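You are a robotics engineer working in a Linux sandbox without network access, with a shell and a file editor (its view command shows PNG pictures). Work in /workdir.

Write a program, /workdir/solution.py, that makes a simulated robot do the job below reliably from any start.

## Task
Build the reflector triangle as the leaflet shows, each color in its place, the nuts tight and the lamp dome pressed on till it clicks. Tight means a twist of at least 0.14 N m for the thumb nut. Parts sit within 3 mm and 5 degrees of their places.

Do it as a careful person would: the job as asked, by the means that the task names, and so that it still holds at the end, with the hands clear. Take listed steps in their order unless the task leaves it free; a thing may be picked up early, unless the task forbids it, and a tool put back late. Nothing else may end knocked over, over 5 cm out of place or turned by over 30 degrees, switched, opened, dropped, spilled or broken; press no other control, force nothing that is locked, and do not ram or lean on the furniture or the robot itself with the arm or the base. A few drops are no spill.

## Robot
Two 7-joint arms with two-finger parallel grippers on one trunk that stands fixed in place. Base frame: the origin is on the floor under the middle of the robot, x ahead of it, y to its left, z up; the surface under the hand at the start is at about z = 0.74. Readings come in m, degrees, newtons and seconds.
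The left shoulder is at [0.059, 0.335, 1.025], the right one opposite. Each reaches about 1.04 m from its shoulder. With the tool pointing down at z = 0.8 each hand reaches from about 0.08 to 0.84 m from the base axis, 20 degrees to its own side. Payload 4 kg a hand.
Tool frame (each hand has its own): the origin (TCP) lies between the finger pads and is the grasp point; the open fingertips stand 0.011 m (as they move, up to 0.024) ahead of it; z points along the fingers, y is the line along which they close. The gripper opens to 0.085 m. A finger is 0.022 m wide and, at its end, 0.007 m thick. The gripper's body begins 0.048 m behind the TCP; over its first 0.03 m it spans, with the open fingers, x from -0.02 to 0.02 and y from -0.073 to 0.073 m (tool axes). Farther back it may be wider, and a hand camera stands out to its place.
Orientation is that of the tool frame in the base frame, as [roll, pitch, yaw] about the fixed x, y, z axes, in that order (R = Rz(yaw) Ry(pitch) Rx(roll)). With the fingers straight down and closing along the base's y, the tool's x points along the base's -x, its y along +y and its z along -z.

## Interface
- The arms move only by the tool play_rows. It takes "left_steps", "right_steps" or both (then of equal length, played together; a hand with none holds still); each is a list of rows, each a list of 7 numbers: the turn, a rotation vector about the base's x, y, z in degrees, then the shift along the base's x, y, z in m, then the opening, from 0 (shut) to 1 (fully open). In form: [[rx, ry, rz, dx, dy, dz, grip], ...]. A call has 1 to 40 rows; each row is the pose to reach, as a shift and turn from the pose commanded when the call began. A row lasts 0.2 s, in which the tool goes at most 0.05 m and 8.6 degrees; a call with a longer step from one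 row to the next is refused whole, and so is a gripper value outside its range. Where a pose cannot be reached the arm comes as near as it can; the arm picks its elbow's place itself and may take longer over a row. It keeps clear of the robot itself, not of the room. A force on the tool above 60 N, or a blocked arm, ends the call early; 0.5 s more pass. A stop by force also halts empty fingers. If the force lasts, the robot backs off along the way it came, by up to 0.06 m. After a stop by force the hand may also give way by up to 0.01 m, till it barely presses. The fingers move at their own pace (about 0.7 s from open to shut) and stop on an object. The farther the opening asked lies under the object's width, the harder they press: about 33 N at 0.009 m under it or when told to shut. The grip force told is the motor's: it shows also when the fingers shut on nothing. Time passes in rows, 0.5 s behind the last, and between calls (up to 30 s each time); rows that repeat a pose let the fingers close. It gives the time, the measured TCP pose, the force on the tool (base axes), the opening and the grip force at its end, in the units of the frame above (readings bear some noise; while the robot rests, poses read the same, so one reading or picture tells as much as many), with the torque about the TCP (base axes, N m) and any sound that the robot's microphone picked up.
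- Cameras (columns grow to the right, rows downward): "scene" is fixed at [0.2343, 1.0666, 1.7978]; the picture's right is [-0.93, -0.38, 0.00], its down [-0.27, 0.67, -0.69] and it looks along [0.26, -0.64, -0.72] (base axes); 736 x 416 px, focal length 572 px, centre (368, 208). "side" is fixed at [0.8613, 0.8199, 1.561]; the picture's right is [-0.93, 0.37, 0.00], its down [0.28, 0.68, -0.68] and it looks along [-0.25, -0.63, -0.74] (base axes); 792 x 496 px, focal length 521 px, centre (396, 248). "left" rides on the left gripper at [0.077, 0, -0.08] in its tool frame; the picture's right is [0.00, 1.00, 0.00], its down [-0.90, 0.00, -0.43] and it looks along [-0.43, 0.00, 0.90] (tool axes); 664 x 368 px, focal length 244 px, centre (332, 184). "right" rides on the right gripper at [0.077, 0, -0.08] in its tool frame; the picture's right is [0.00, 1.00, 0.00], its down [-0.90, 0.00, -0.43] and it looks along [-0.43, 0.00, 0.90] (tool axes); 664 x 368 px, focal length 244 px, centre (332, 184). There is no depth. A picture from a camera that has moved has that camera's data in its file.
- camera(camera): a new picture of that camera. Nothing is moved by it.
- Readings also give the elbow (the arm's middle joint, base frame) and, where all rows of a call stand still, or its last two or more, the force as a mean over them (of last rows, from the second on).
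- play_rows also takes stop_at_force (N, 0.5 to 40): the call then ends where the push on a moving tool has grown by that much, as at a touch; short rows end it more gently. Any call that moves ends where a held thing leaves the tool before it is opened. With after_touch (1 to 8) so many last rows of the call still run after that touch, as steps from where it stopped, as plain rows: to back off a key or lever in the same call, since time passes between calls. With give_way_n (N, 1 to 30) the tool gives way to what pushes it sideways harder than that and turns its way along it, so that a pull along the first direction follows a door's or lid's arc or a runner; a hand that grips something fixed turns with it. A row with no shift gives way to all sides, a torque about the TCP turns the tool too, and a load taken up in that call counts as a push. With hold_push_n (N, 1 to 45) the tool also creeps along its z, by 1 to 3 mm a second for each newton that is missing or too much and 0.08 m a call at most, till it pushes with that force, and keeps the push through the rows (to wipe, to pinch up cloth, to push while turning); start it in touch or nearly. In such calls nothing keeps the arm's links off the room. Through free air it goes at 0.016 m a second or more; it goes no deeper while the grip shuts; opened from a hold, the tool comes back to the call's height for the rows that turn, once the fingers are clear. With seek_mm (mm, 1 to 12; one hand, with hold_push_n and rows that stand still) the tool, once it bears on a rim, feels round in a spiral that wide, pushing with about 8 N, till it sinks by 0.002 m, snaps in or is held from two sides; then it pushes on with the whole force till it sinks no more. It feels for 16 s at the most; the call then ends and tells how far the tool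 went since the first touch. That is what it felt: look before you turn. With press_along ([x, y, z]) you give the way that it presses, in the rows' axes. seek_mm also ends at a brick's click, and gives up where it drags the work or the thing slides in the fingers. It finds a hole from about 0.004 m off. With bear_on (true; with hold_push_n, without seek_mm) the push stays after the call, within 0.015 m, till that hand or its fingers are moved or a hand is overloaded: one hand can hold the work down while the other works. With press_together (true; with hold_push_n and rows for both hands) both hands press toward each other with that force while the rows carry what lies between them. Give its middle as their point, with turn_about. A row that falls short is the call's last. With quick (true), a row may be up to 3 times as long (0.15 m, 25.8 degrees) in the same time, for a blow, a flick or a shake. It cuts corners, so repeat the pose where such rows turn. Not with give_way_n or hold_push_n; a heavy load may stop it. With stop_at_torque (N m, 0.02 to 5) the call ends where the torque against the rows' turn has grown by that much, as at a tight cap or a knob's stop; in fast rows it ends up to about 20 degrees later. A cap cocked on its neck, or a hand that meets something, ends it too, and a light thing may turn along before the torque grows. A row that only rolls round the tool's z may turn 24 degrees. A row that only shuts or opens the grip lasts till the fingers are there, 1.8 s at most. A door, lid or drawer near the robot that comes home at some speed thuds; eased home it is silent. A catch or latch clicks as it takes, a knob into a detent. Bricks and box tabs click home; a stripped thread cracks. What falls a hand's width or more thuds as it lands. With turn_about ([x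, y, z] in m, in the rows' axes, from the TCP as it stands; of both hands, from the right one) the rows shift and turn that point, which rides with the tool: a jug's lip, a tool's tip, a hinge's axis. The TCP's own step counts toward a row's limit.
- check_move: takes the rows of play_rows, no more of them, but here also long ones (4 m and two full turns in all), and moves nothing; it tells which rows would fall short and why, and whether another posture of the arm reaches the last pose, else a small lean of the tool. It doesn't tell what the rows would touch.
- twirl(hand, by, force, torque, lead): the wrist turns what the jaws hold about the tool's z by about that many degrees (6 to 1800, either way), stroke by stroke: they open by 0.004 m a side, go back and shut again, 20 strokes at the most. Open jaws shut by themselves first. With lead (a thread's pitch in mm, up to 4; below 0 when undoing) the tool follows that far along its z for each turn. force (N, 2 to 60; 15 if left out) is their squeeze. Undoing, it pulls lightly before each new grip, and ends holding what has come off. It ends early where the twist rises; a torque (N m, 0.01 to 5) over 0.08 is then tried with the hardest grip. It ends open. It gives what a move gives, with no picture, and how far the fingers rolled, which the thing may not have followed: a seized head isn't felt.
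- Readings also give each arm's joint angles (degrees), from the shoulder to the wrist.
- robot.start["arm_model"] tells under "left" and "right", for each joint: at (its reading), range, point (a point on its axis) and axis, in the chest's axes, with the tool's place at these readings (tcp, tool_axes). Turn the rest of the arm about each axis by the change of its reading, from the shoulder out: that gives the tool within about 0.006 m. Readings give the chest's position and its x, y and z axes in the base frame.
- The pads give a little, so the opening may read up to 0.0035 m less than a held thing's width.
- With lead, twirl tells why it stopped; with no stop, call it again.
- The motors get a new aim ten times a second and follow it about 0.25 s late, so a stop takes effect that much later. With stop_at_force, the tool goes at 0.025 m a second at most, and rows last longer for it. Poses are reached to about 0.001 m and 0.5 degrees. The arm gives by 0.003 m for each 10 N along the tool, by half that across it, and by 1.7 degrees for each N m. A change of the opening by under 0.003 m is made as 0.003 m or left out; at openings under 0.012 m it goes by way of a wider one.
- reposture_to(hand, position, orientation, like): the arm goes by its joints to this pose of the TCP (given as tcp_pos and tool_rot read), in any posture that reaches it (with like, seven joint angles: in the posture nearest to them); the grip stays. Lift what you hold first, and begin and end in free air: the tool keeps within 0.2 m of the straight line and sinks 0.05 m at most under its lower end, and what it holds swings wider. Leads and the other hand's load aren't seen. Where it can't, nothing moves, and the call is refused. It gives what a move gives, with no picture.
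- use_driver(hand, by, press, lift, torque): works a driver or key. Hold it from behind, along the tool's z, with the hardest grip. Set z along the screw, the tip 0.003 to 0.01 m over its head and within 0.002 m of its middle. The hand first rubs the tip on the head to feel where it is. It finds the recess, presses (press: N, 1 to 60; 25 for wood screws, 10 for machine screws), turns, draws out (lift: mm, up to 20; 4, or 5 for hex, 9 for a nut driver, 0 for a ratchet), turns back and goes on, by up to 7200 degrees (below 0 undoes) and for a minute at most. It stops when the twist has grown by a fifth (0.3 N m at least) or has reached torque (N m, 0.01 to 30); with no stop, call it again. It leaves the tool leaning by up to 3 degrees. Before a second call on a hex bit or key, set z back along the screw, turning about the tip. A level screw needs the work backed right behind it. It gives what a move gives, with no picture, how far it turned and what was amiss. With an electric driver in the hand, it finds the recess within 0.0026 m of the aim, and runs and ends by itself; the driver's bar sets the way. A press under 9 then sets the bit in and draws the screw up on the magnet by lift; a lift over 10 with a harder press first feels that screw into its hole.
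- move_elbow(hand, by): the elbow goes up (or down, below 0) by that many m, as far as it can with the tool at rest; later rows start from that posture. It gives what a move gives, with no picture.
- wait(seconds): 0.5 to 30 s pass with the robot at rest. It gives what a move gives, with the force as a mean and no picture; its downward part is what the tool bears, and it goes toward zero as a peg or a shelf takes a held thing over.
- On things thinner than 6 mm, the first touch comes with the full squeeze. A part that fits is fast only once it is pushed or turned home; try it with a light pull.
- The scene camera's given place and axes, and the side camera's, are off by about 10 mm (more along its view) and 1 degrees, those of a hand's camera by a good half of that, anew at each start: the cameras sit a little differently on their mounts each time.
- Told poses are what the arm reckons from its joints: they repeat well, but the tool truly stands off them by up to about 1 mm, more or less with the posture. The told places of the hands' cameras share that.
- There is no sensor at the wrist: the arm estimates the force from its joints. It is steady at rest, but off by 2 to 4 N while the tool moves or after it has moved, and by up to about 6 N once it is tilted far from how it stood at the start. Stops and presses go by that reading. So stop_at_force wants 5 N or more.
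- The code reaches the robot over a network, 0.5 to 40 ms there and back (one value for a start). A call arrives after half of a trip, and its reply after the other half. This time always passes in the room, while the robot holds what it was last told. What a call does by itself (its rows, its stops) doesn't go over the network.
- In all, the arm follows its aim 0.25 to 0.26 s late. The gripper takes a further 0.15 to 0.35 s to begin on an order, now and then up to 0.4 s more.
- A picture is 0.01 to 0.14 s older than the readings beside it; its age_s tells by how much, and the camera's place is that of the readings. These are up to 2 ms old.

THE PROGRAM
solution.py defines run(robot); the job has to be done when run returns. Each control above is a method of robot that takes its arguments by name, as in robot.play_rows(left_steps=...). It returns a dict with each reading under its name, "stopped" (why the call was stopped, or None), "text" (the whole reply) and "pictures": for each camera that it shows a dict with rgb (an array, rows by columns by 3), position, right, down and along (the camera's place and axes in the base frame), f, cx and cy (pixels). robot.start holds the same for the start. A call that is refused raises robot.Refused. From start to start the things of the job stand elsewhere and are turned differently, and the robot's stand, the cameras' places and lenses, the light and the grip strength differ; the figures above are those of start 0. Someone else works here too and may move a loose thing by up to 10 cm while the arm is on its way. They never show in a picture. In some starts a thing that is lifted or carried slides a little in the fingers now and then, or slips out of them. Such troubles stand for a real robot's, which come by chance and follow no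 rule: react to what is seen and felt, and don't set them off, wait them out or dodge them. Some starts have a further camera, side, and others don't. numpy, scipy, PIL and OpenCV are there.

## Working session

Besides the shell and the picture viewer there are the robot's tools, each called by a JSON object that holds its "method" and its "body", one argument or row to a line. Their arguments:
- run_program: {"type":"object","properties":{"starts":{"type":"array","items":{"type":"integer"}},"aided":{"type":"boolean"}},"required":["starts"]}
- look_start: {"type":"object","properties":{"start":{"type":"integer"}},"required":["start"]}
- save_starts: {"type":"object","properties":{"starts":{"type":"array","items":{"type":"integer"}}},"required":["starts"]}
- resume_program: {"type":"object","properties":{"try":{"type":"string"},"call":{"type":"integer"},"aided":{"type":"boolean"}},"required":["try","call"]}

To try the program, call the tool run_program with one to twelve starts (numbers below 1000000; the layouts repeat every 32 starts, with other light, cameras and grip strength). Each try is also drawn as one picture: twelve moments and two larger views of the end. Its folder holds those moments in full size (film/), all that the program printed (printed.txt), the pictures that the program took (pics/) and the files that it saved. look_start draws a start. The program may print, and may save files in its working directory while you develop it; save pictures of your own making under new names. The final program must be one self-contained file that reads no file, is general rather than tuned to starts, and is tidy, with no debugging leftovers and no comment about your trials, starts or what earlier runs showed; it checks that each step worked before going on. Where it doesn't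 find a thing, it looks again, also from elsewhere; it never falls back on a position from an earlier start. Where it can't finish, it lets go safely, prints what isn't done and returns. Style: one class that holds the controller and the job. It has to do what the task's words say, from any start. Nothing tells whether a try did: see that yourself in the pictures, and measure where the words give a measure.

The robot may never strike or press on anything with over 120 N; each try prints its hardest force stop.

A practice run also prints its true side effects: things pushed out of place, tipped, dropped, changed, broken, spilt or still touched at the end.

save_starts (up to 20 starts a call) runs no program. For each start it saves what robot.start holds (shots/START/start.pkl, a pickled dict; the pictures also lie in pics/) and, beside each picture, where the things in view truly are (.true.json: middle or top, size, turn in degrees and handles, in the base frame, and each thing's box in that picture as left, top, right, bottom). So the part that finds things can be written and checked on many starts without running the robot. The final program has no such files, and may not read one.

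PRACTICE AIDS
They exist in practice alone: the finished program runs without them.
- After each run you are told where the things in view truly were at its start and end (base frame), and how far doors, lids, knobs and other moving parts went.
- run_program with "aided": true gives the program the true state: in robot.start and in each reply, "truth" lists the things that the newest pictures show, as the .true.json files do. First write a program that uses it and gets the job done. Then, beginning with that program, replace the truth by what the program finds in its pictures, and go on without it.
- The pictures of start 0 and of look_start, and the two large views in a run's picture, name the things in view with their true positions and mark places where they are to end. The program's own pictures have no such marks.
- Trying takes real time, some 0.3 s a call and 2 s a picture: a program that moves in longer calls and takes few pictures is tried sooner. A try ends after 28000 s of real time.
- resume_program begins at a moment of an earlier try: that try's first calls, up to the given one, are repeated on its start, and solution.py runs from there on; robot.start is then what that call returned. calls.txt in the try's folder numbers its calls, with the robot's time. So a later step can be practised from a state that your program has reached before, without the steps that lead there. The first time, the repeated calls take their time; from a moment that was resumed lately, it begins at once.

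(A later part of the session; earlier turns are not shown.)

{"method": "run_program", "body": {
  "starts": [64,67,81,87]
}}

```text
start 64: the program ran to its end; ended at 1628 s after 1289 calls; force stops 0; side effects: none; picture: runs/018_start64/film.png
truly, at the start (base frame, m): back plate middle [0.656, 0.22, 0.764], turned -90.0 degrees; white round reflector middle [0.622, -0.019, 0.758], turned -90.0 degrees; red round reflector middle [0.552, 0.048, 0.758], turned -90.0 degrees; yellow round reflector middle [0.708, -0.025, 0.758], turned -154.0 degrees; red round reflector middle [0.59, -0.184, 0.758], turned 158.0 degrees; white round reflector middle [0.378, -0.23, 0.749], turned 11.0 degrees; red round reflector middle [0.79, -0.178, 0.758], turned -141.0 degrees; yellow round reflector middle [0.552, -0.019, 0.758], turned -90.0 degrees; red round reflector middle [0.622, 0.048, 0.758], turned -90.0 degrees; white round reflector middle [0.692, 0.048, 0.758], turned -90.0 degrees; red round reflector middle [0.552, -0.086, 0.758], turned -90.0 degrees; yellow round reflector middle [0.622, -0.086, 0.758], turned -90.0 degrees; red round reflector middle [0.715, -0.175, 0.758], turned 5.0 degrees; flasher unit middle [0.762, 0.355, 0.758], turned -90.0 degrees; orange face plate middle [0.656, 0.49, 0.765], turned -90.0 degrees; thumb nut middle [0.775, -0.007, 0.757], turned 119.0 degrees
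truly, at the end (base frame, m): back plate middle [0.656, 0.233, 0.764], turned -86.0 degrees; white round reflector middle [0.576, 0.127, 0.763], turned -81.0 degrees; red round reflector middle [0.573, 0.178, 0.763], turned -107.0 degrees; yellow round reflector middle [0.57, 0.227, 0.763], turned -131.0 degrees; red round reflector middle [0.566, 0.278, 0.763], turned -167.0 degrees; white round reflector middle [0.743, 0.239, 0.763], turned 76.0 degrees; red round reflector middle [0.701, 0.211, 0.763], turned -127.0 degrees; yellow round reflector middle [0.66, 0.183, 0.763], turned -27.0 degrees; red round reflector middle [0.608, 0.305, 0.763], turned -77.0 degrees; white round reflector middle [0.563, 0.327, 0.763], turned -65.0 degrees; red round reflector middle [0.618, 0.156, 0.763], turned -66.0 degrees; yellow round reflector middle [0.654, 0.283, 0.763], turned -56.0 degrees; red round reflector middle [0.698, 0.261, 0.763], turned 48.0 degrees; flasher unit middle [0.628, 0.232, 0.763], turned -96.0 degrees; orange face plate middle [0.656, 0.233, 0.768], turned -87.0 degrees; thumb nut middle [0.606, 0.188, 0.776], turned 21.0 degrees
filled 17 fast 3 clock 1628.1 real 5168 ['154s the white part is not where it was seen', '215s the left arm stopped: stopped in row 4 (left hand): the held thing left the tool; the', '800s the nut part does not go in', '1105s a nut does not get tight', '1471s a nut does not get tight', '1614s it is not clear how the dome part lies']

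start 67: the program ran to its end; ended at 1957 s after 1597 calls; force stops 0; side effects: none; picture: runs/018_start67/film.png
truly, at the start (base frame, m): back plate middle [0.606, 0.27, 0.764], turned -90.0 degrees; white round reflector middle [0.572, 0.031, 0.758], turned -90.0 degrees; red round reflector middle [0.502, 0.098, 0.758], turned -90.0 degrees; yellow round reflector middle [0.771, -0.148, 0.755], turned 146.0 degrees; red round reflector middle [0.572, -0.192, 0.749], turned 130.0 degrees; white round reflector middle [0.43, -0.129, 0.753], turned -115.0 degrees; red round reflector middle [0.65, -0.129, 0.758], turned -60.0 degrees; yellow round reflector middle [0.502, 0.031, 0.758], turned -90.0 degrees; red round reflector middle [0.572, 0.098, 0.758], turned -90.0 degrees; white round reflector middle [0.642, 0.098, 0.758], turned -90.0 degrees; red round reflector middle [0.347, -0.047, 0.749], turned 27.0 degrees; yellow round reflector middle [0.56, -0.038, 0.758], turned -164.0 degrees; red round reflector middle [0.631, -0.044, 0.758], turned -24.0 degrees; flasher unit middle [0.712, 0.405, 0.758], turned -90.0 degrees; orange face plate middle [0.487, 0.547, 0.762], turned 90.0 degrees; thumb nut middle [0.735, 0.068, 0.757], turned 44.0 degrees
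truly, at the end (base frame, m): back plate middle [0.612, 0.287, 0.764], turned -88.0 degrees; white round reflector middle [0.521, 0.384, 0.763], turned -57.0 degrees; red round reflector middle [0.565, 0.361, 0.763], turned -17.0 degrees; yellow round reflector middle [0.614, 0.238, 0.763], turned 144.0 degrees; red round reflector middle [0.572, 0.211, 0.763], turned 142.0 degrees; white round reflector middle [0.699, 0.291, 0.763], turned -63.0 degrees; red round reflector middle [0.654, 0.314, 0.763], turned 3.0 degrees; yellow round reflector middle [0.61, 0.337, 0.763], turned -56.0 degrees; red round reflector middle [0.656, 0.264, 0.763], turned -88.0 degrees; white round reflector middle [0.529, 0.183, 0.763], turned -89.0 degrees; red round reflector middle [0.523, 0.334, 0.763], turned 80.0 degrees; yellow round reflector middle [0.525, 0.284, 0.763], turned -143.0 degrees; red round reflector middle [0.527, 0.234, 0.763], turned 18.0 degrees; flasher unit middle [0.583, 0.286, 0.763], turned -97.0 degrees; orange face plate middle [0.567, 0.311, 0.768], turned 33.0 degrees; thumb nut middle [0.557, 0.327, 0.771], turned 47.0 degrees
filled 17 fast 1 clock 1957.0 real 7336 ['76s the left arm fell short of its aim', '966s a nut does not get tight', '1277s a nut does not get tight', '1306s the right arm fell short of its aim', '1552s a nut does not get tight', '1933s a nut does not get tight']

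start 81: the program ran to its end; ended at 3927 s after 2526 calls; force stops 0; side effects: none; picture: runs/018_start81/film.png
truly, at the start (base frame, m): back plate middle [0.606, 0.07, 0.764], turned -90.0 degrees; white round reflector middle [0.572, -0.169, 0.758], turned -90.0 degrees; red round reflector middle [0.502, -0.102, 0.758], turned -90.0 degrees; yellow round reflector middle [0.654, -0.355, 0.754], turned 49.0 degrees; red round reflector middle [0.576, -0.414, 0.749], turned -72.0 degrees; white round reflector middle [0.487, -0.405, 0.749], turned -64.0 degrees; red round reflector middle [0.766, -0.29, 0.758], turned -165.0 degrees; yellow round reflector middle [0.502, -0.169, 0.758], turned -90.0 degrees; red round reflector middle [0.594, -0.098, 0.758], turned -121.0 degrees; white round reflector middle [0.656, -0.098, 0.758], turned 17.0 degrees; red round reflector middle [0.502, -0.236, 0.758], turned -90.0 degrees; yellow round reflector middle [0.572, -0.236, 0.758], turned -90.0 degrees; red round reflector middle [0.746, -0.36, 0.749], turned -30.0 degrees; flasher unit middle [0.712, 0.205, 0.758], turned -90.0 degrees; orange face plate middle [0.511, 0.379, 0.765], turned 10.0 degrees; thumb nut middle [0.717, -0.14, 0.757], turned -90.0 degrees
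truly, at the end (base frame, m): back plate middle [0.607, 0.069, 0.764], turned -90.0 degrees; white round reflector middle [0.52, 0.169, 0.763], turned -60.0 degrees; red round reflector middle [0.52, 0.119, 0.763], turned -80.0 degrees; yellow round reflector middle [0.521, 0.069, 0.763], turned 98.0 degrees; red round reflector middle [0.564, -0.006, 0.763], turned -32.0 degrees; white round reflector middle [0.521, -0.031, 0.763], turned -24.0 degrees; red round reflector middle [0.651, 0.044, 0.763], turned -105.0 degrees; yellow round reflector middle [0.607, 0.119, 0.763], turned -100.0 degrees; red round reflector middle [0.563, 0.144, 0.763], turned -132.0 degrees; white round reflector middle [0.693, 0.069, 0.763], turned 28.0 degrees; red round reflector middle [0.521, 0.019, 0.763], turned -110.0 degrees; yellow round reflector middle [0.607, 0.019, 0.763], turned -50.0 degrees; red round reflector middle [0.65, 0.095, 0.763], turned -31.0 degrees; flasher unit middle [0.579, 0.069, 0.763], turned -111.0 degrees; orange face plate middle [0.563, 0.094, 0.768], turned 30.0 degrees; thumb nut middle [0.555, 0.027, 0.777], turned -98.0 degrees
filled 16 fast 0 clock 3927.3 real 6087 ['225s the red part is not where it was seen', '3814s the right arm stopped: stopped in row 2 (right hand): the held thing left the tool; ']

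start 87: the program ran to its end; ended at 1738 s after 1410 calls; force stops 0; side effects: none; picture: runs/018_start87/film.png
truly, at the start (base frame, m): back plate middle [0.606, 0.17, 0.764], turned -90.0 degrees; white round reflector middle [0.572, -0.069, 0.758], turned -90.0 degrees; red round reflector middle [0.502, -0.002, 0.758], turned -90.0 degrees; yellow round reflector middle [0.744, -0.249, 0.755], turned 5.0 degrees; red round reflector middle [0.572, -0.203, 0.758], turned -90.0 degrees; white round reflector middle [0.429, -0.183, 0.749], turned 121.0 degrees; red round reflector middle [0.659, -0.256, 0.753], turned 102.0 degrees; yellow round reflector middle [0.502, -0.069, 0.758], turned -90.0 degrees; red round reflector middle [0.572, -0.002, 0.758], turned -90.0 degrees; white round reflector middle [0.642, -0.002, 0.758], turned -90.0 degrees; red round reflector middle [0.502, -0.136, 0.758], turned -90.0 degrees; yellow round reflector middle [0.572, -0.136, 0.758], turned -90.0 degrees; red round reflector middle [0.64, -0.13, 0.758], turned 27.0 degrees; flasher unit middle [0.724, 0.399, 0.758], turned -1.0 degrees; orange face plate middle [0.517, 0.438, 0.765], turned 178.0 degrees; thumb nut middle [0.704, -0.019, 0.757], turned -89.0 degrees
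truly, at the end (base frame, m): back plate middle [0.599, 0.189, 0.764], turned -84.0 degrees; white round reflector middle [0.523, 0.08, 0.763], turned -75.0 degrees; red round reflector middle [0.518, 0.13, 0.763], turned -86.0 degrees; yellow round reflector middle [0.513, 0.18, 0.763], turned 51.0 degrees; red round reflector middle [0.64, 0.218, 0.763], turned -74.0 degrees; white round reflector middle [0.685, 0.198, 0.763], turned 167.0 degrees; red round reflector middle [0.645, 0.168, 0.763], turned 106.0 degrees; yellow round reflector middle [0.605, 0.139, 0.763], turned -84.0 degrees; red round reflector middle [0.549, 0.259, 0.763], turned -65.0 degrees; white round reflector middle [0.503, 0.28, 0.763], turned -64.0 degrees; red round reflector middle [0.564, 0.11, 0.763], turned -55.0 degrees; yellow round reflector middle [0.594, 0.239, 0.763], turned -24.0 degrees; red round reflector middle [0.508, 0.23, 0.763], turned 54.0 degrees; flasher unit middle [0.571, 0.186, 0.763], turned -15.0 degrees; orange face plate middle [0.559, 0.16, 0.768], turned 156.0 degrees; thumb nut middle [0.542, 0.225, 0.771], turned -80.0 degrees
filled 17 fast 1 clock 1738.0 real 6145 ['857s a nut does not get tight', '1055s a nut does not get tight', '1087s the right arm fell short of its aim', '1286s a nut does not get tight', '1682s a nut does not get tight', '1711s the right arm fell short of its aim']
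```

```bash
cd /workdir; grep -E "roll|torque|Looking|touch in stea|STEP" runs/018_start64/log.txt | awk '/touch in stea/{f=1} f' | cut -c1-170 | head -64
```

```text
    touch in steady [0.5648 0.1099 0.7944] [-1.6, -2.3, 0.9]
    roll -188 False 868.6 [0.6772 0.2221 0.7972] [-179.8, 0.0, -73.4] T 0.06 F [1.8, 1.7, 0.8] [-4.6, -5.1, 16.9] 0.022
    torque 2 0.06
    roll -188 False 879.8 [0.6779 0.2219 0.7974] [-179.8, 0.0, -73.4] T 0.07 F [4.4, 2.4, -1.5] [-4.7, -4.9, 18.1] 0.0217
    torque 2 0.07
    roll -188 False 889.4 [0.6777 0.2223 0.7968] [-179.7, 0.2, -73.0] T 0.08 F [4.1, 2.4, 0.9] [-4.3, -4.6, 18.0] 0.0213
    torque 2 0.07
    roll -188 False 899.1 [0.678  0.2235 0.7972] [-179.7, 0.1, -73.5] T 0.05 F [1.9, 1.3, 0.0] [-3.6, -3.6, 17.4] 0.022
    torque 2 0.055
    roll -188 False 908.6 [0.678  0.2232 0.7965] [-179.6, 0.2, -73.3] T 0.07 F [2.4, 0.9, -0.4] [-3.6, -3.6, 17.5] 0.022
    torque 2 0.07
    TEXT 'stopped in row 2 (left hand): the torque grew by the amount asked; the commanded pose is now the measured one' clock: 918.9 | left_tcp_pos: [0.6784, 0.2218, 0.7
    roll -188 True 918.9 [0.6784 0.2218 0.7977] [179.8, -0.2, 100.6] T 0.15 F [1.7, 0.2, -1.7] [-3.2, -3.3, 17.4] 0.0217
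    torque 2 0.145
    roll -45 False 921.0 [0.6777 0.2219 0.7975] [179.9, -0.4, 55.5] T 0.12 F [-0.1, 0.4, 0.1] [-2.6, -2.7, 16.8] 0.0217
    torque 8 0.065
    roll -188 False 937.8 [0.6783 0.2238 0.7967] [-179.7, 0.0, -72.9] T 0.16 F [3.3, 2.4, 2.0] [-3.6, -3.8, 18.9] 0.0217
    torque 2 0.155
    roll -45 False 940.2 [0.6791 0.2239 0.7969] [-179.8, 0.1, -118.0] T 0.06 F [2.0, 1.0, 1.3] [-3.4, -3.9, 18.8] 0.0217
    torque 8 0.096
    roll -188 False 957.4 [0.6783 0.2238 0.7976] [-179.9, -0.1, -73.2] T 0.15 F [2.3, 3.2, 0.6] [-3.5, -3.8, 18.8] 0.022
    torque 2 0.1
    roll -188 False 967.5 [0.6783 0.2235 0.7966] [-179.8, -0.2, -72.9] T -0.09 F [1.2, 2.0, 0.9] [-3.4, -3.7, 18.6] 0.0217
    torque 2 -0.08
    roll -188 False 978.0 [0.6784 0.2237 0.7968] [-179.8, -0.1, -73.5] T 0.1 F [1.9, 1.1, 1.4] [-3.4, -3.9, 18.9] 0.0213
    torque 2 0.1
    roll -188 False 987.3 [0.6784 0.2239 0.7971] [-179.8, 0.1, -73.6] T 0.0 F [1.3, 3.0, 0.9] [-3.5, -3.9, 18.8] 0.0217
    torque 2 -0.025
    TEXT 'stopped in row 6 (left hand): the torque grew by the amount asked; the commanded pose is now the measured one' clock: 997.7 | left_tcp_pos: [0.6774, 0.2227, 0.7
    roll -188 True 997.7 [0.6774 0.2227 0.797 ] [-179.8, -0.3, -12.1] T -0.02 F [3.4, 0.2, 1.4] [-3.4, -3.7, 18.8] 0.0217
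    torque 2 -0.025
    TEXT 'stopped in row 5 (left hand): the torque grew by the amount asked; the commanded pose is now the measured one' clock: 1006.0 | left_tcp_pos: [0.6768, 0.2212, 0.
    roll -188 True 1006.0 [0.6768 0.2212 0.7979] [-179.2, -0.5, 26.1] T -0.3 F [3.7, 0.6, 0.8] [-3.4, -3.9, 19.1] 0.0213
    torque 2 -0.2
    TEXT 'stopped in row 1 (left hand): the torque grew by the amount asked; the commanded pose is now the measured one' clock: 1013.1 | left_tcp_pos: [0.6782, 0.2233, 0.
    roll -188 True 1013.1 [0.6782 0.2233 0.7981] [-179.5, -0.7, 112.7] T -0.3 F [1.8, 0.8, 0.9] [-2.7, -1.3, 18.9] 0.0213
    torque 2 -0.25
    TEXT 'stopped in row 1 (left hand): the torque grew by the amount asked; the commanded pose is now the measured one' clock: 1018.6 | left_tcp_pos: [0.6781, 0.2225, 0.
    roll -188 True 1018.6 [0.6781 0.2225 0.798 ] [-179.6, -0.8, 113.4] T -0.05 F [0.8, 1.0, 1.2] [-2.2, -0.8, 18.3] 0.0213
    torque 2 -0.005
    TEXT 'stopped in row 1 (left hand): the torque grew by the amount asked; the commanded pose is now the measured one' clock: 1024.3 | left_tcp_pos: [0.6784, 0.2215, 0.
    roll -188 True 1024.3 [0.6784 0.2215 0.7976] [-179.9, -0.9, 113.8] T -0.15 F [2.0, 0.7, 0.6] [-2.5, -0.9, 18.4] 0.0213
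    torque 2 -0.1
    TEXT 'stopped in row 1 (left hand): the torque grew by the amount asked; the commanded pose is now the measured one' clock: 1030.3 | left_tcp_pos: [0.678, 0.2217, 0.7
    roll -188 True 1030.3 [0.678  0.2217 0.7976] [179.8, -1.0, 112.9] T -0.28 F [3.1, 0.2, 0.8] [-2.4, -1.3, 18.2] 0.0213
    torque 2 -0.205
    TEXT 'stopped in row 1 (left hand): the torque grew by the amount asked; the commanded pose is now the measured one' clock: 1036.8 | left_tcp_pos: [0.6772, 0.2222, 0.
    roll -188 True 1036.8 [0.6772 0.2222 0.7978] [179.7, -1.1, 112.2] T -0.36 F [2.4, 0.8, -0.5] [-2.3, -1.3, 18.2] 0.0213
    torque 2 -0.315
    TEXT 'stopped in row 1 (left hand): the torque grew by the amount asked; the commanded pose is now the measured one' clock: 1042.7 | left_tcp_pos: [0.6777, 0.221, 0.7
    roll -188 True 1042.7 [0.6777 0.221  0.7979] [179.5, -1.1, 111.5] T -0.2 F [2.3, 1.7, 1.4] [-2.4, -1.3, 18.2] 0.0213
    torque 2 -0.175
    TEXT 'stopped in row 1 (left hand): the torque grew by the amount asked; the commanded pose is now the measured one' clock: 1048.0 | left_tcp_pos: [0.6773, 0.2215, 0.
    roll -188 True 1048.0 [0.6773 0.2215 0.7981] [179.4, -1.1, 112.9] T -0.24 F [0.9, 1.7, -1.2] [-2.3, -1.4, 18.3] 0.0213
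    torque 2 -0.205
    TEXT 'stopped in row 1 (left hand): the torque grew by the amount asked; the commanded pose is now the measured one' clock: 1054.0 | left_tcp_pos: [0.6772, 0.2214, 0.
    roll -188 True 1054.0 [0.6772 0.2214 0.7974] [179.2, -1.2, 111.1] T -0.23 F [2.3, 0.4, 1.2] [-2.4, -1.0, 18.2] 0.0213
    torque 2 -0.205
    TEXT 'stopped in row 1 (left hand): the torque grew by the amount asked; the commanded pose is now the measured one' clock: 1059.0 | left_tcp_pos: [0.6773, 0.2215, 0.
    roll -188 True 1059.0 [0.6773 0.2215 0.7972] [179.1, -1.1, 113.2] T -0.28 F [2.6, 0.5, 1.0] [-2.7, -1.5, 18.4] 0.0213
    torque 2 -0.17
    TEXT 'stopped in row 1 (left hand): the torque grew by the amount asked; the commanded pose is now the measured one' clock: 1065.5 | left_tcp_pos: [0.6772, 0.221, 0.7
    roll -188 True 1065.5 [0.6772 0.221  0.7969] [179.2, -1.1, 111.6] T -0.12 F [0.3, 1.5, 0.8] [-2.4, -1.2, 18.2] 0.0213
    torque 2 -0.11
```

```bash
cd /workdir; python3 tools/ins.py 'nut|dome' runs/018_start* | cut -c1-520; grep -h "probe face" runs/018_start*/log.txt | cut -c1-100; grep -E "plan|measure" runs/018_start81/log.txt | grep -A12 -m1 "#13[0-9] nut" | cut -c1-150;  tail -22 runs/018_start64/log.txt | grep -E "plan|measure"| cut -c1-150; grep -h -B3 "fell short" runs/018_start{67,87}/log.txt | cut -c1-60,280-460
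```

```text
runs/018_start64
 619 #114 nut r20 s[0.2, -0.3, -0.3] t0.3 0.96/0.97 w21.7/21.3 seat[-0.4, 0.3] 0.91 (0.2,-0.2:9.1) (0.2,-0.1:9.1) (-0.3,1.2:-2.6) 
 656 #119 nut r20 s[0.0, -0.6, -0.2] t0.7 0.96/0.96 w21.3/21.3 seat[-0.3, 0.1] 0.96 (0.2,-0.1:-3.0) 
 710 #127 nut l 0 s[-3.3, -0.5, 0.2] t2.3 0.4/0.72 w21.7/21.3 seatNone [] (-0.4,0.2:6.1) (-0.4,0.0:6.1) (1.0,1.1:6.2) (1.1,0.9:6.2) (0.4,0.2:6.2) (0.4,0.0:6.2) (-1.2,-0.5:6.1) (-1.2,-0.7:6.1) (0.1,-0.8:6.1) (0.5,-0.5:6.1) (-0.8,1.5:6.1) (-0.8,1.2:6.1) (2.9,-0.1:5.9) (2.9,-0.3:5.9) (1.5,0.3:6.1) (1.5,0.2:6.1) (-1.9,0.4:6.0) (-1.9,0.2:6.0) (0.2,-1.0:6.1) (0.2,-1.1:6.1) (0.6,1.5:6.0) (0.7,1.4:6.0) (-1.4,0.6:5.9) (-1.5,0.4:5.9) FAIL
 816 #133 nut l 0 s[-0.2, -0.0, -0.0] t0.3 1.0/1.0 w21.3/21.3 seat[0.7, -0.1] 0.84 (0.2,0.0:-1.8) 
runs/018_start67
 578 #100 nut l10 s[0.2, -0.0, 0.1] t0.1 1.0/1.0 w22.1/22.1 seat[-0.7, -0.1] 0.80 (1.1,0.1:8.7) (0.8,0.1:8.7) (0.4,0.2:8.6) (0.8,0.2:8.6) (-0.3,0.2:8.0) (-0.4,0.3:8.0) (-0.4,-0.3:7.4) (-1.2,-0.9:-2.4) 
 621 #105 nut l 0 s[-0.2, 0.4, -0.2] t0.2 1.0/1.0 w21.1/21.1 seat[-0.6, -0.4] 0.61 (-0.8,-0.1:8.6) (-0.7,-0.1:8.5) (0.9,-0.2:8.6) (1.0,-0.1:8.6) (-0.1,0.3:8.7) (-0.0,0.3:8.7) (0.2,-0.5:8.4) (0.3,-0.3:8.4) (-1.1,0.2:2.8) 
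 668 #110 nut l20 s[0.1, -0.2, -0.4] t0.2 0.96/0.96 w21.1/21.1 seat[-1.2, 0.1] 1.00 (0.4,-0.4:9.2) (0.5,-0.4:9.3) (-1.0,-0.1:8.1) (-0.5,-0.1:-1.7) 
runs/018_start81
 622 #105 nut r 0 s[-0.5, 0.1, 0.7] t0.3 1.0/1.0 w21.6/21.6 seat[0.5, -0.3] 0.86 (-0.4,-0.2:-2.2) 
 648 #110 nut r 0 s[-0.5, 0.1, 0.7] t0.2 1.0/1.0 w21.6/21.6 seat[0.4, -0.5] 0.64 (0.1,-0.3:-2.7) 
runs/018_start87
 522 #97 nut l10 s[-0.2, 0.3, -0.2] t0.6 0.96/0.96 w22.0/22.0 seat[0.5, 0.7] 0.84 (-0.5,-0.1:-2.4) 
 548 #102 nut r10 s[-0.2, -0.3, 0.7] t0.3 1.0/1.0 w22.0/22.0 seat[0.1, 0.4] 0.73 (-0.2,0.0:-1.6) 
 580 #107 nut r10 s[-0.1, -0.4, 0.2] t0.3 0.92/0.96 w21.3/21.3 seat[0.5, 0.6] 0.77 (-0.6,0.8:-1.6) 
    probe face 6 True at [0.0, 0.1, -1.0] tool [0.0, -0.1] w 0.042 [0.8, 0.1, 2.0]
    probe face 6 True at [0.5, 0.2, -0.2] tool [0.4, -0.3] w 0.0429 [0.7, -0.2, -0.3]
    probe face 6 True at [-0.4, -0.2, -0.5] tool [-0.2, 0.4] w 0.0428 [-0.8, 0.5, 0.3]
    probe face 6 True at [0.3, 1.1, -0.5] tool [-0.0, -1.2] w 0.042 [-0.5, -2.1, -2.1]
    measure #131 nut[0.5949, -0.1454, 0.7657] t180.0 sc0.98 su1.00 moved [-0.4, 1.3, 16.1] [0.98, 0.98]
    plan right lean 180 twist 271 open 0.036 h 8.0 None
    measure #132 nut[0.5952, -0.144, 0.7645] t180.0 sc0.91 su0.83 moved [0.4, 1.4, -1.2] [0.81, 0.95, 0.99]
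    measure #134 nut[0.5949, -0.1464, 0.7653] t180.0 sc0.98 su1.00 moved [-3.3, 3.1, 0.9] [0.91, 1.0]
    plan right lean 180 twist 271 open 0.036 h 8.0 None
    measure #135 nut[0.5947, -0.145, 0.7646] t180.0 sc0.95 su0.89 moved [-0.2, 1.4, -0.8] [0.8, 0.95, 0.97]
    measure #137 nut[0.5947, -0.1454, 0.7654] t180.0 sc0.99 su1.00 moved [7.7, 0.6, 2.8] [0.96, 0.99]
    plan right lean 180 twist 271 open 0.036 h 8.0 None
    measure #138 nut[0.5946, -0.1438, 0.7645] t180.0 sc0.94 su0.92 moved [-0.0, 1.6, -1.0] [0.9, 0.92, 0.99]
    measure #140 nut[0.5948, -0.1451, 0.7655] t180.0 sc0.98 su1.00 moved [-0.2, 4.7, 1.1] [0.99, 0.98]
    plan right lean 180 twist 270 open 0.036 h 8.0 None
    measure #141 nut[0.5948, -0.1436, 0.7645] t180.0 sc0.93 su0.85 moved [-0.0, 1.5, -0.9] [0.82, 0.93, 0.99]
    measure #143 nut[0.5939, -0.1452, 0.7654] t180.0 sc0.97 su1.00 moved [2.3, 0.2, 16.0] [0.96, 0.96]
    measure #148 dome[0.768, 0.0953, 0.7488] t0.0 sc0.87 su0.93 moved [0.2, -2.6, -1.0] [0.8, 0.94]
    plan left lean 10 twist 149 open 0.0628 h 26.1 ([0.0, 0.0, 16.0], 133)
    measure #149 dome[0.7681, 0.0973, 0.7484] t13.4 sc0.87 su0.90 moved [0.2, 2.0, -0.5] [0.78, 1.0, 0.84]
    plan left lean 20 twist 147 open 0.0628 h 27.0 ([0.0, 0.0, 16.0], 133)
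    measure #150 dome[0.7681, 0.0949, 0.7488] t0.0 sc0.81 su0.84 moved [0.0, -2.3, 0.4] [0.83, 0.93, 0.72, 0.73]
    plan left lean 10 twist 169 open 0.0628 h 26.1 ([0.0, 0.0, 16.0], 133)
    measure #151 dome[0.7673, 0.0965, 0.7483] t11.6 sc0.83 su0.88 moved [-0.8, 1.6, -0.5] [0.77, 0.93, 0.84, 0.77, 0.86]
  look #15 survey/survey left 70.8 [0.7074 0.4872 0.9685] q 
  look #16 survey/survey left 74.6 [0.7223 0.1615 0.9685] q 
    TEXT None clock: 75.7 | left_tcp_pos: [0.7041, 0.1388, 0, 126.0] | left_elbow: [0.448, 0.3511, 1.1859] | left [0.7041 0.1388 0.9686] [175.2, -68.4, 89.5, 44.5, 77.6, 99.8, 126.0]
Looking again: the left arm fell short of its aim.
--
    fit[track_plate] #120 fitted face[0.5801, 0.2798, 0.764]
STEP 1297.7 real 4082 ['dome'] 1 loose d10 d4 n2 n2 w2 w2 w2
    TEXT None clock: 1305.5 | left_tcp_pos: [0.4389, 0.4948,.2, 87.9] | left_elbow: [0.1671, 0.463, 1.409] | righ [0.5112 0.1478 0.8894] [77.1, 73.7, 96.0, 68.3, 95.2, -92.6, -175.6]
Looking again: the right arm fell short of its aim.
--
    fit[track_plate] #116 fitted face[0.5705, 0.1793, 0.7643
STEP 1078.4 real 3198 ['dome'] 1 loose d10 d3 d3 d4 n3 n3 n3
    TEXT None clock: 1086.6 | left_tcp_pos: [0.4383, 0.4949,63.2, 77.6] | left_elbow: [0.157, 0.509, 1.3931] | ri [0.5078 0.0289 0.9011] [71.5, 82.2, 115.3, 79.9, 88.6, -112.9, -175.3]
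Looking again: the right arm fell short of its aim.
--
    fit[track_plate] #127 fitted face[0.5684, 0.1861, 0.7643
STEP 1702.6 real 6107 ['dome'] 1 loose d10 d3 d4 n3 n3
    TEXT None clock: 1710.9 | left_tcp_pos: [0.439, 0.4947, , 100.5] | left_elbow: [0.1869, 0.4061, 1.4189] | rig [0.5096 0.0622 0.8976] [73.7, 77.1, 105.7, 74.8, 94.2, -104.5, -175.0]
Looking again: the right arm fell short of its aim.
```

```bash
cd /workdir && ls && wc -l src/*.py tools/*.py
```

```text
tools/build.py dev STOPKIND MAXTROUBLES [rundir clock] | final ; src/dev.py wrapper logs to log.txt, rec.pkl(meta+snapshots)
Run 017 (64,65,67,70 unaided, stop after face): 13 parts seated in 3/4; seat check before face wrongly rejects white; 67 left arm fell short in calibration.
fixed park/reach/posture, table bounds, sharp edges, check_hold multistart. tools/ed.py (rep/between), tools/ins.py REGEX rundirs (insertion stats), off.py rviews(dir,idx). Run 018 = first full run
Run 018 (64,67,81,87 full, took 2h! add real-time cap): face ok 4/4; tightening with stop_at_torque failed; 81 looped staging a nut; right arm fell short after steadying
pics
runs
shots
solution.py
src
start0
tmp
tools
  168 src/a.py
  323 src/b.py
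  112 src/c.py
   33 src/collect.py
  335 src/d.py
   82 src/dev.py
  441 src/e.py
   33 tools/base.py
   88 tools/base2.py
   10 tools/build.py
    8 tools/ed.py
   15 tools/geo.py
   16 tools/ins.py
   10 tools/mont.py
   45 tools/off.py
   26 tools/sil.py
    9 tools/summ.py
   14 tools/summ2.py
   34 tools/vis.py
 1802 total
```

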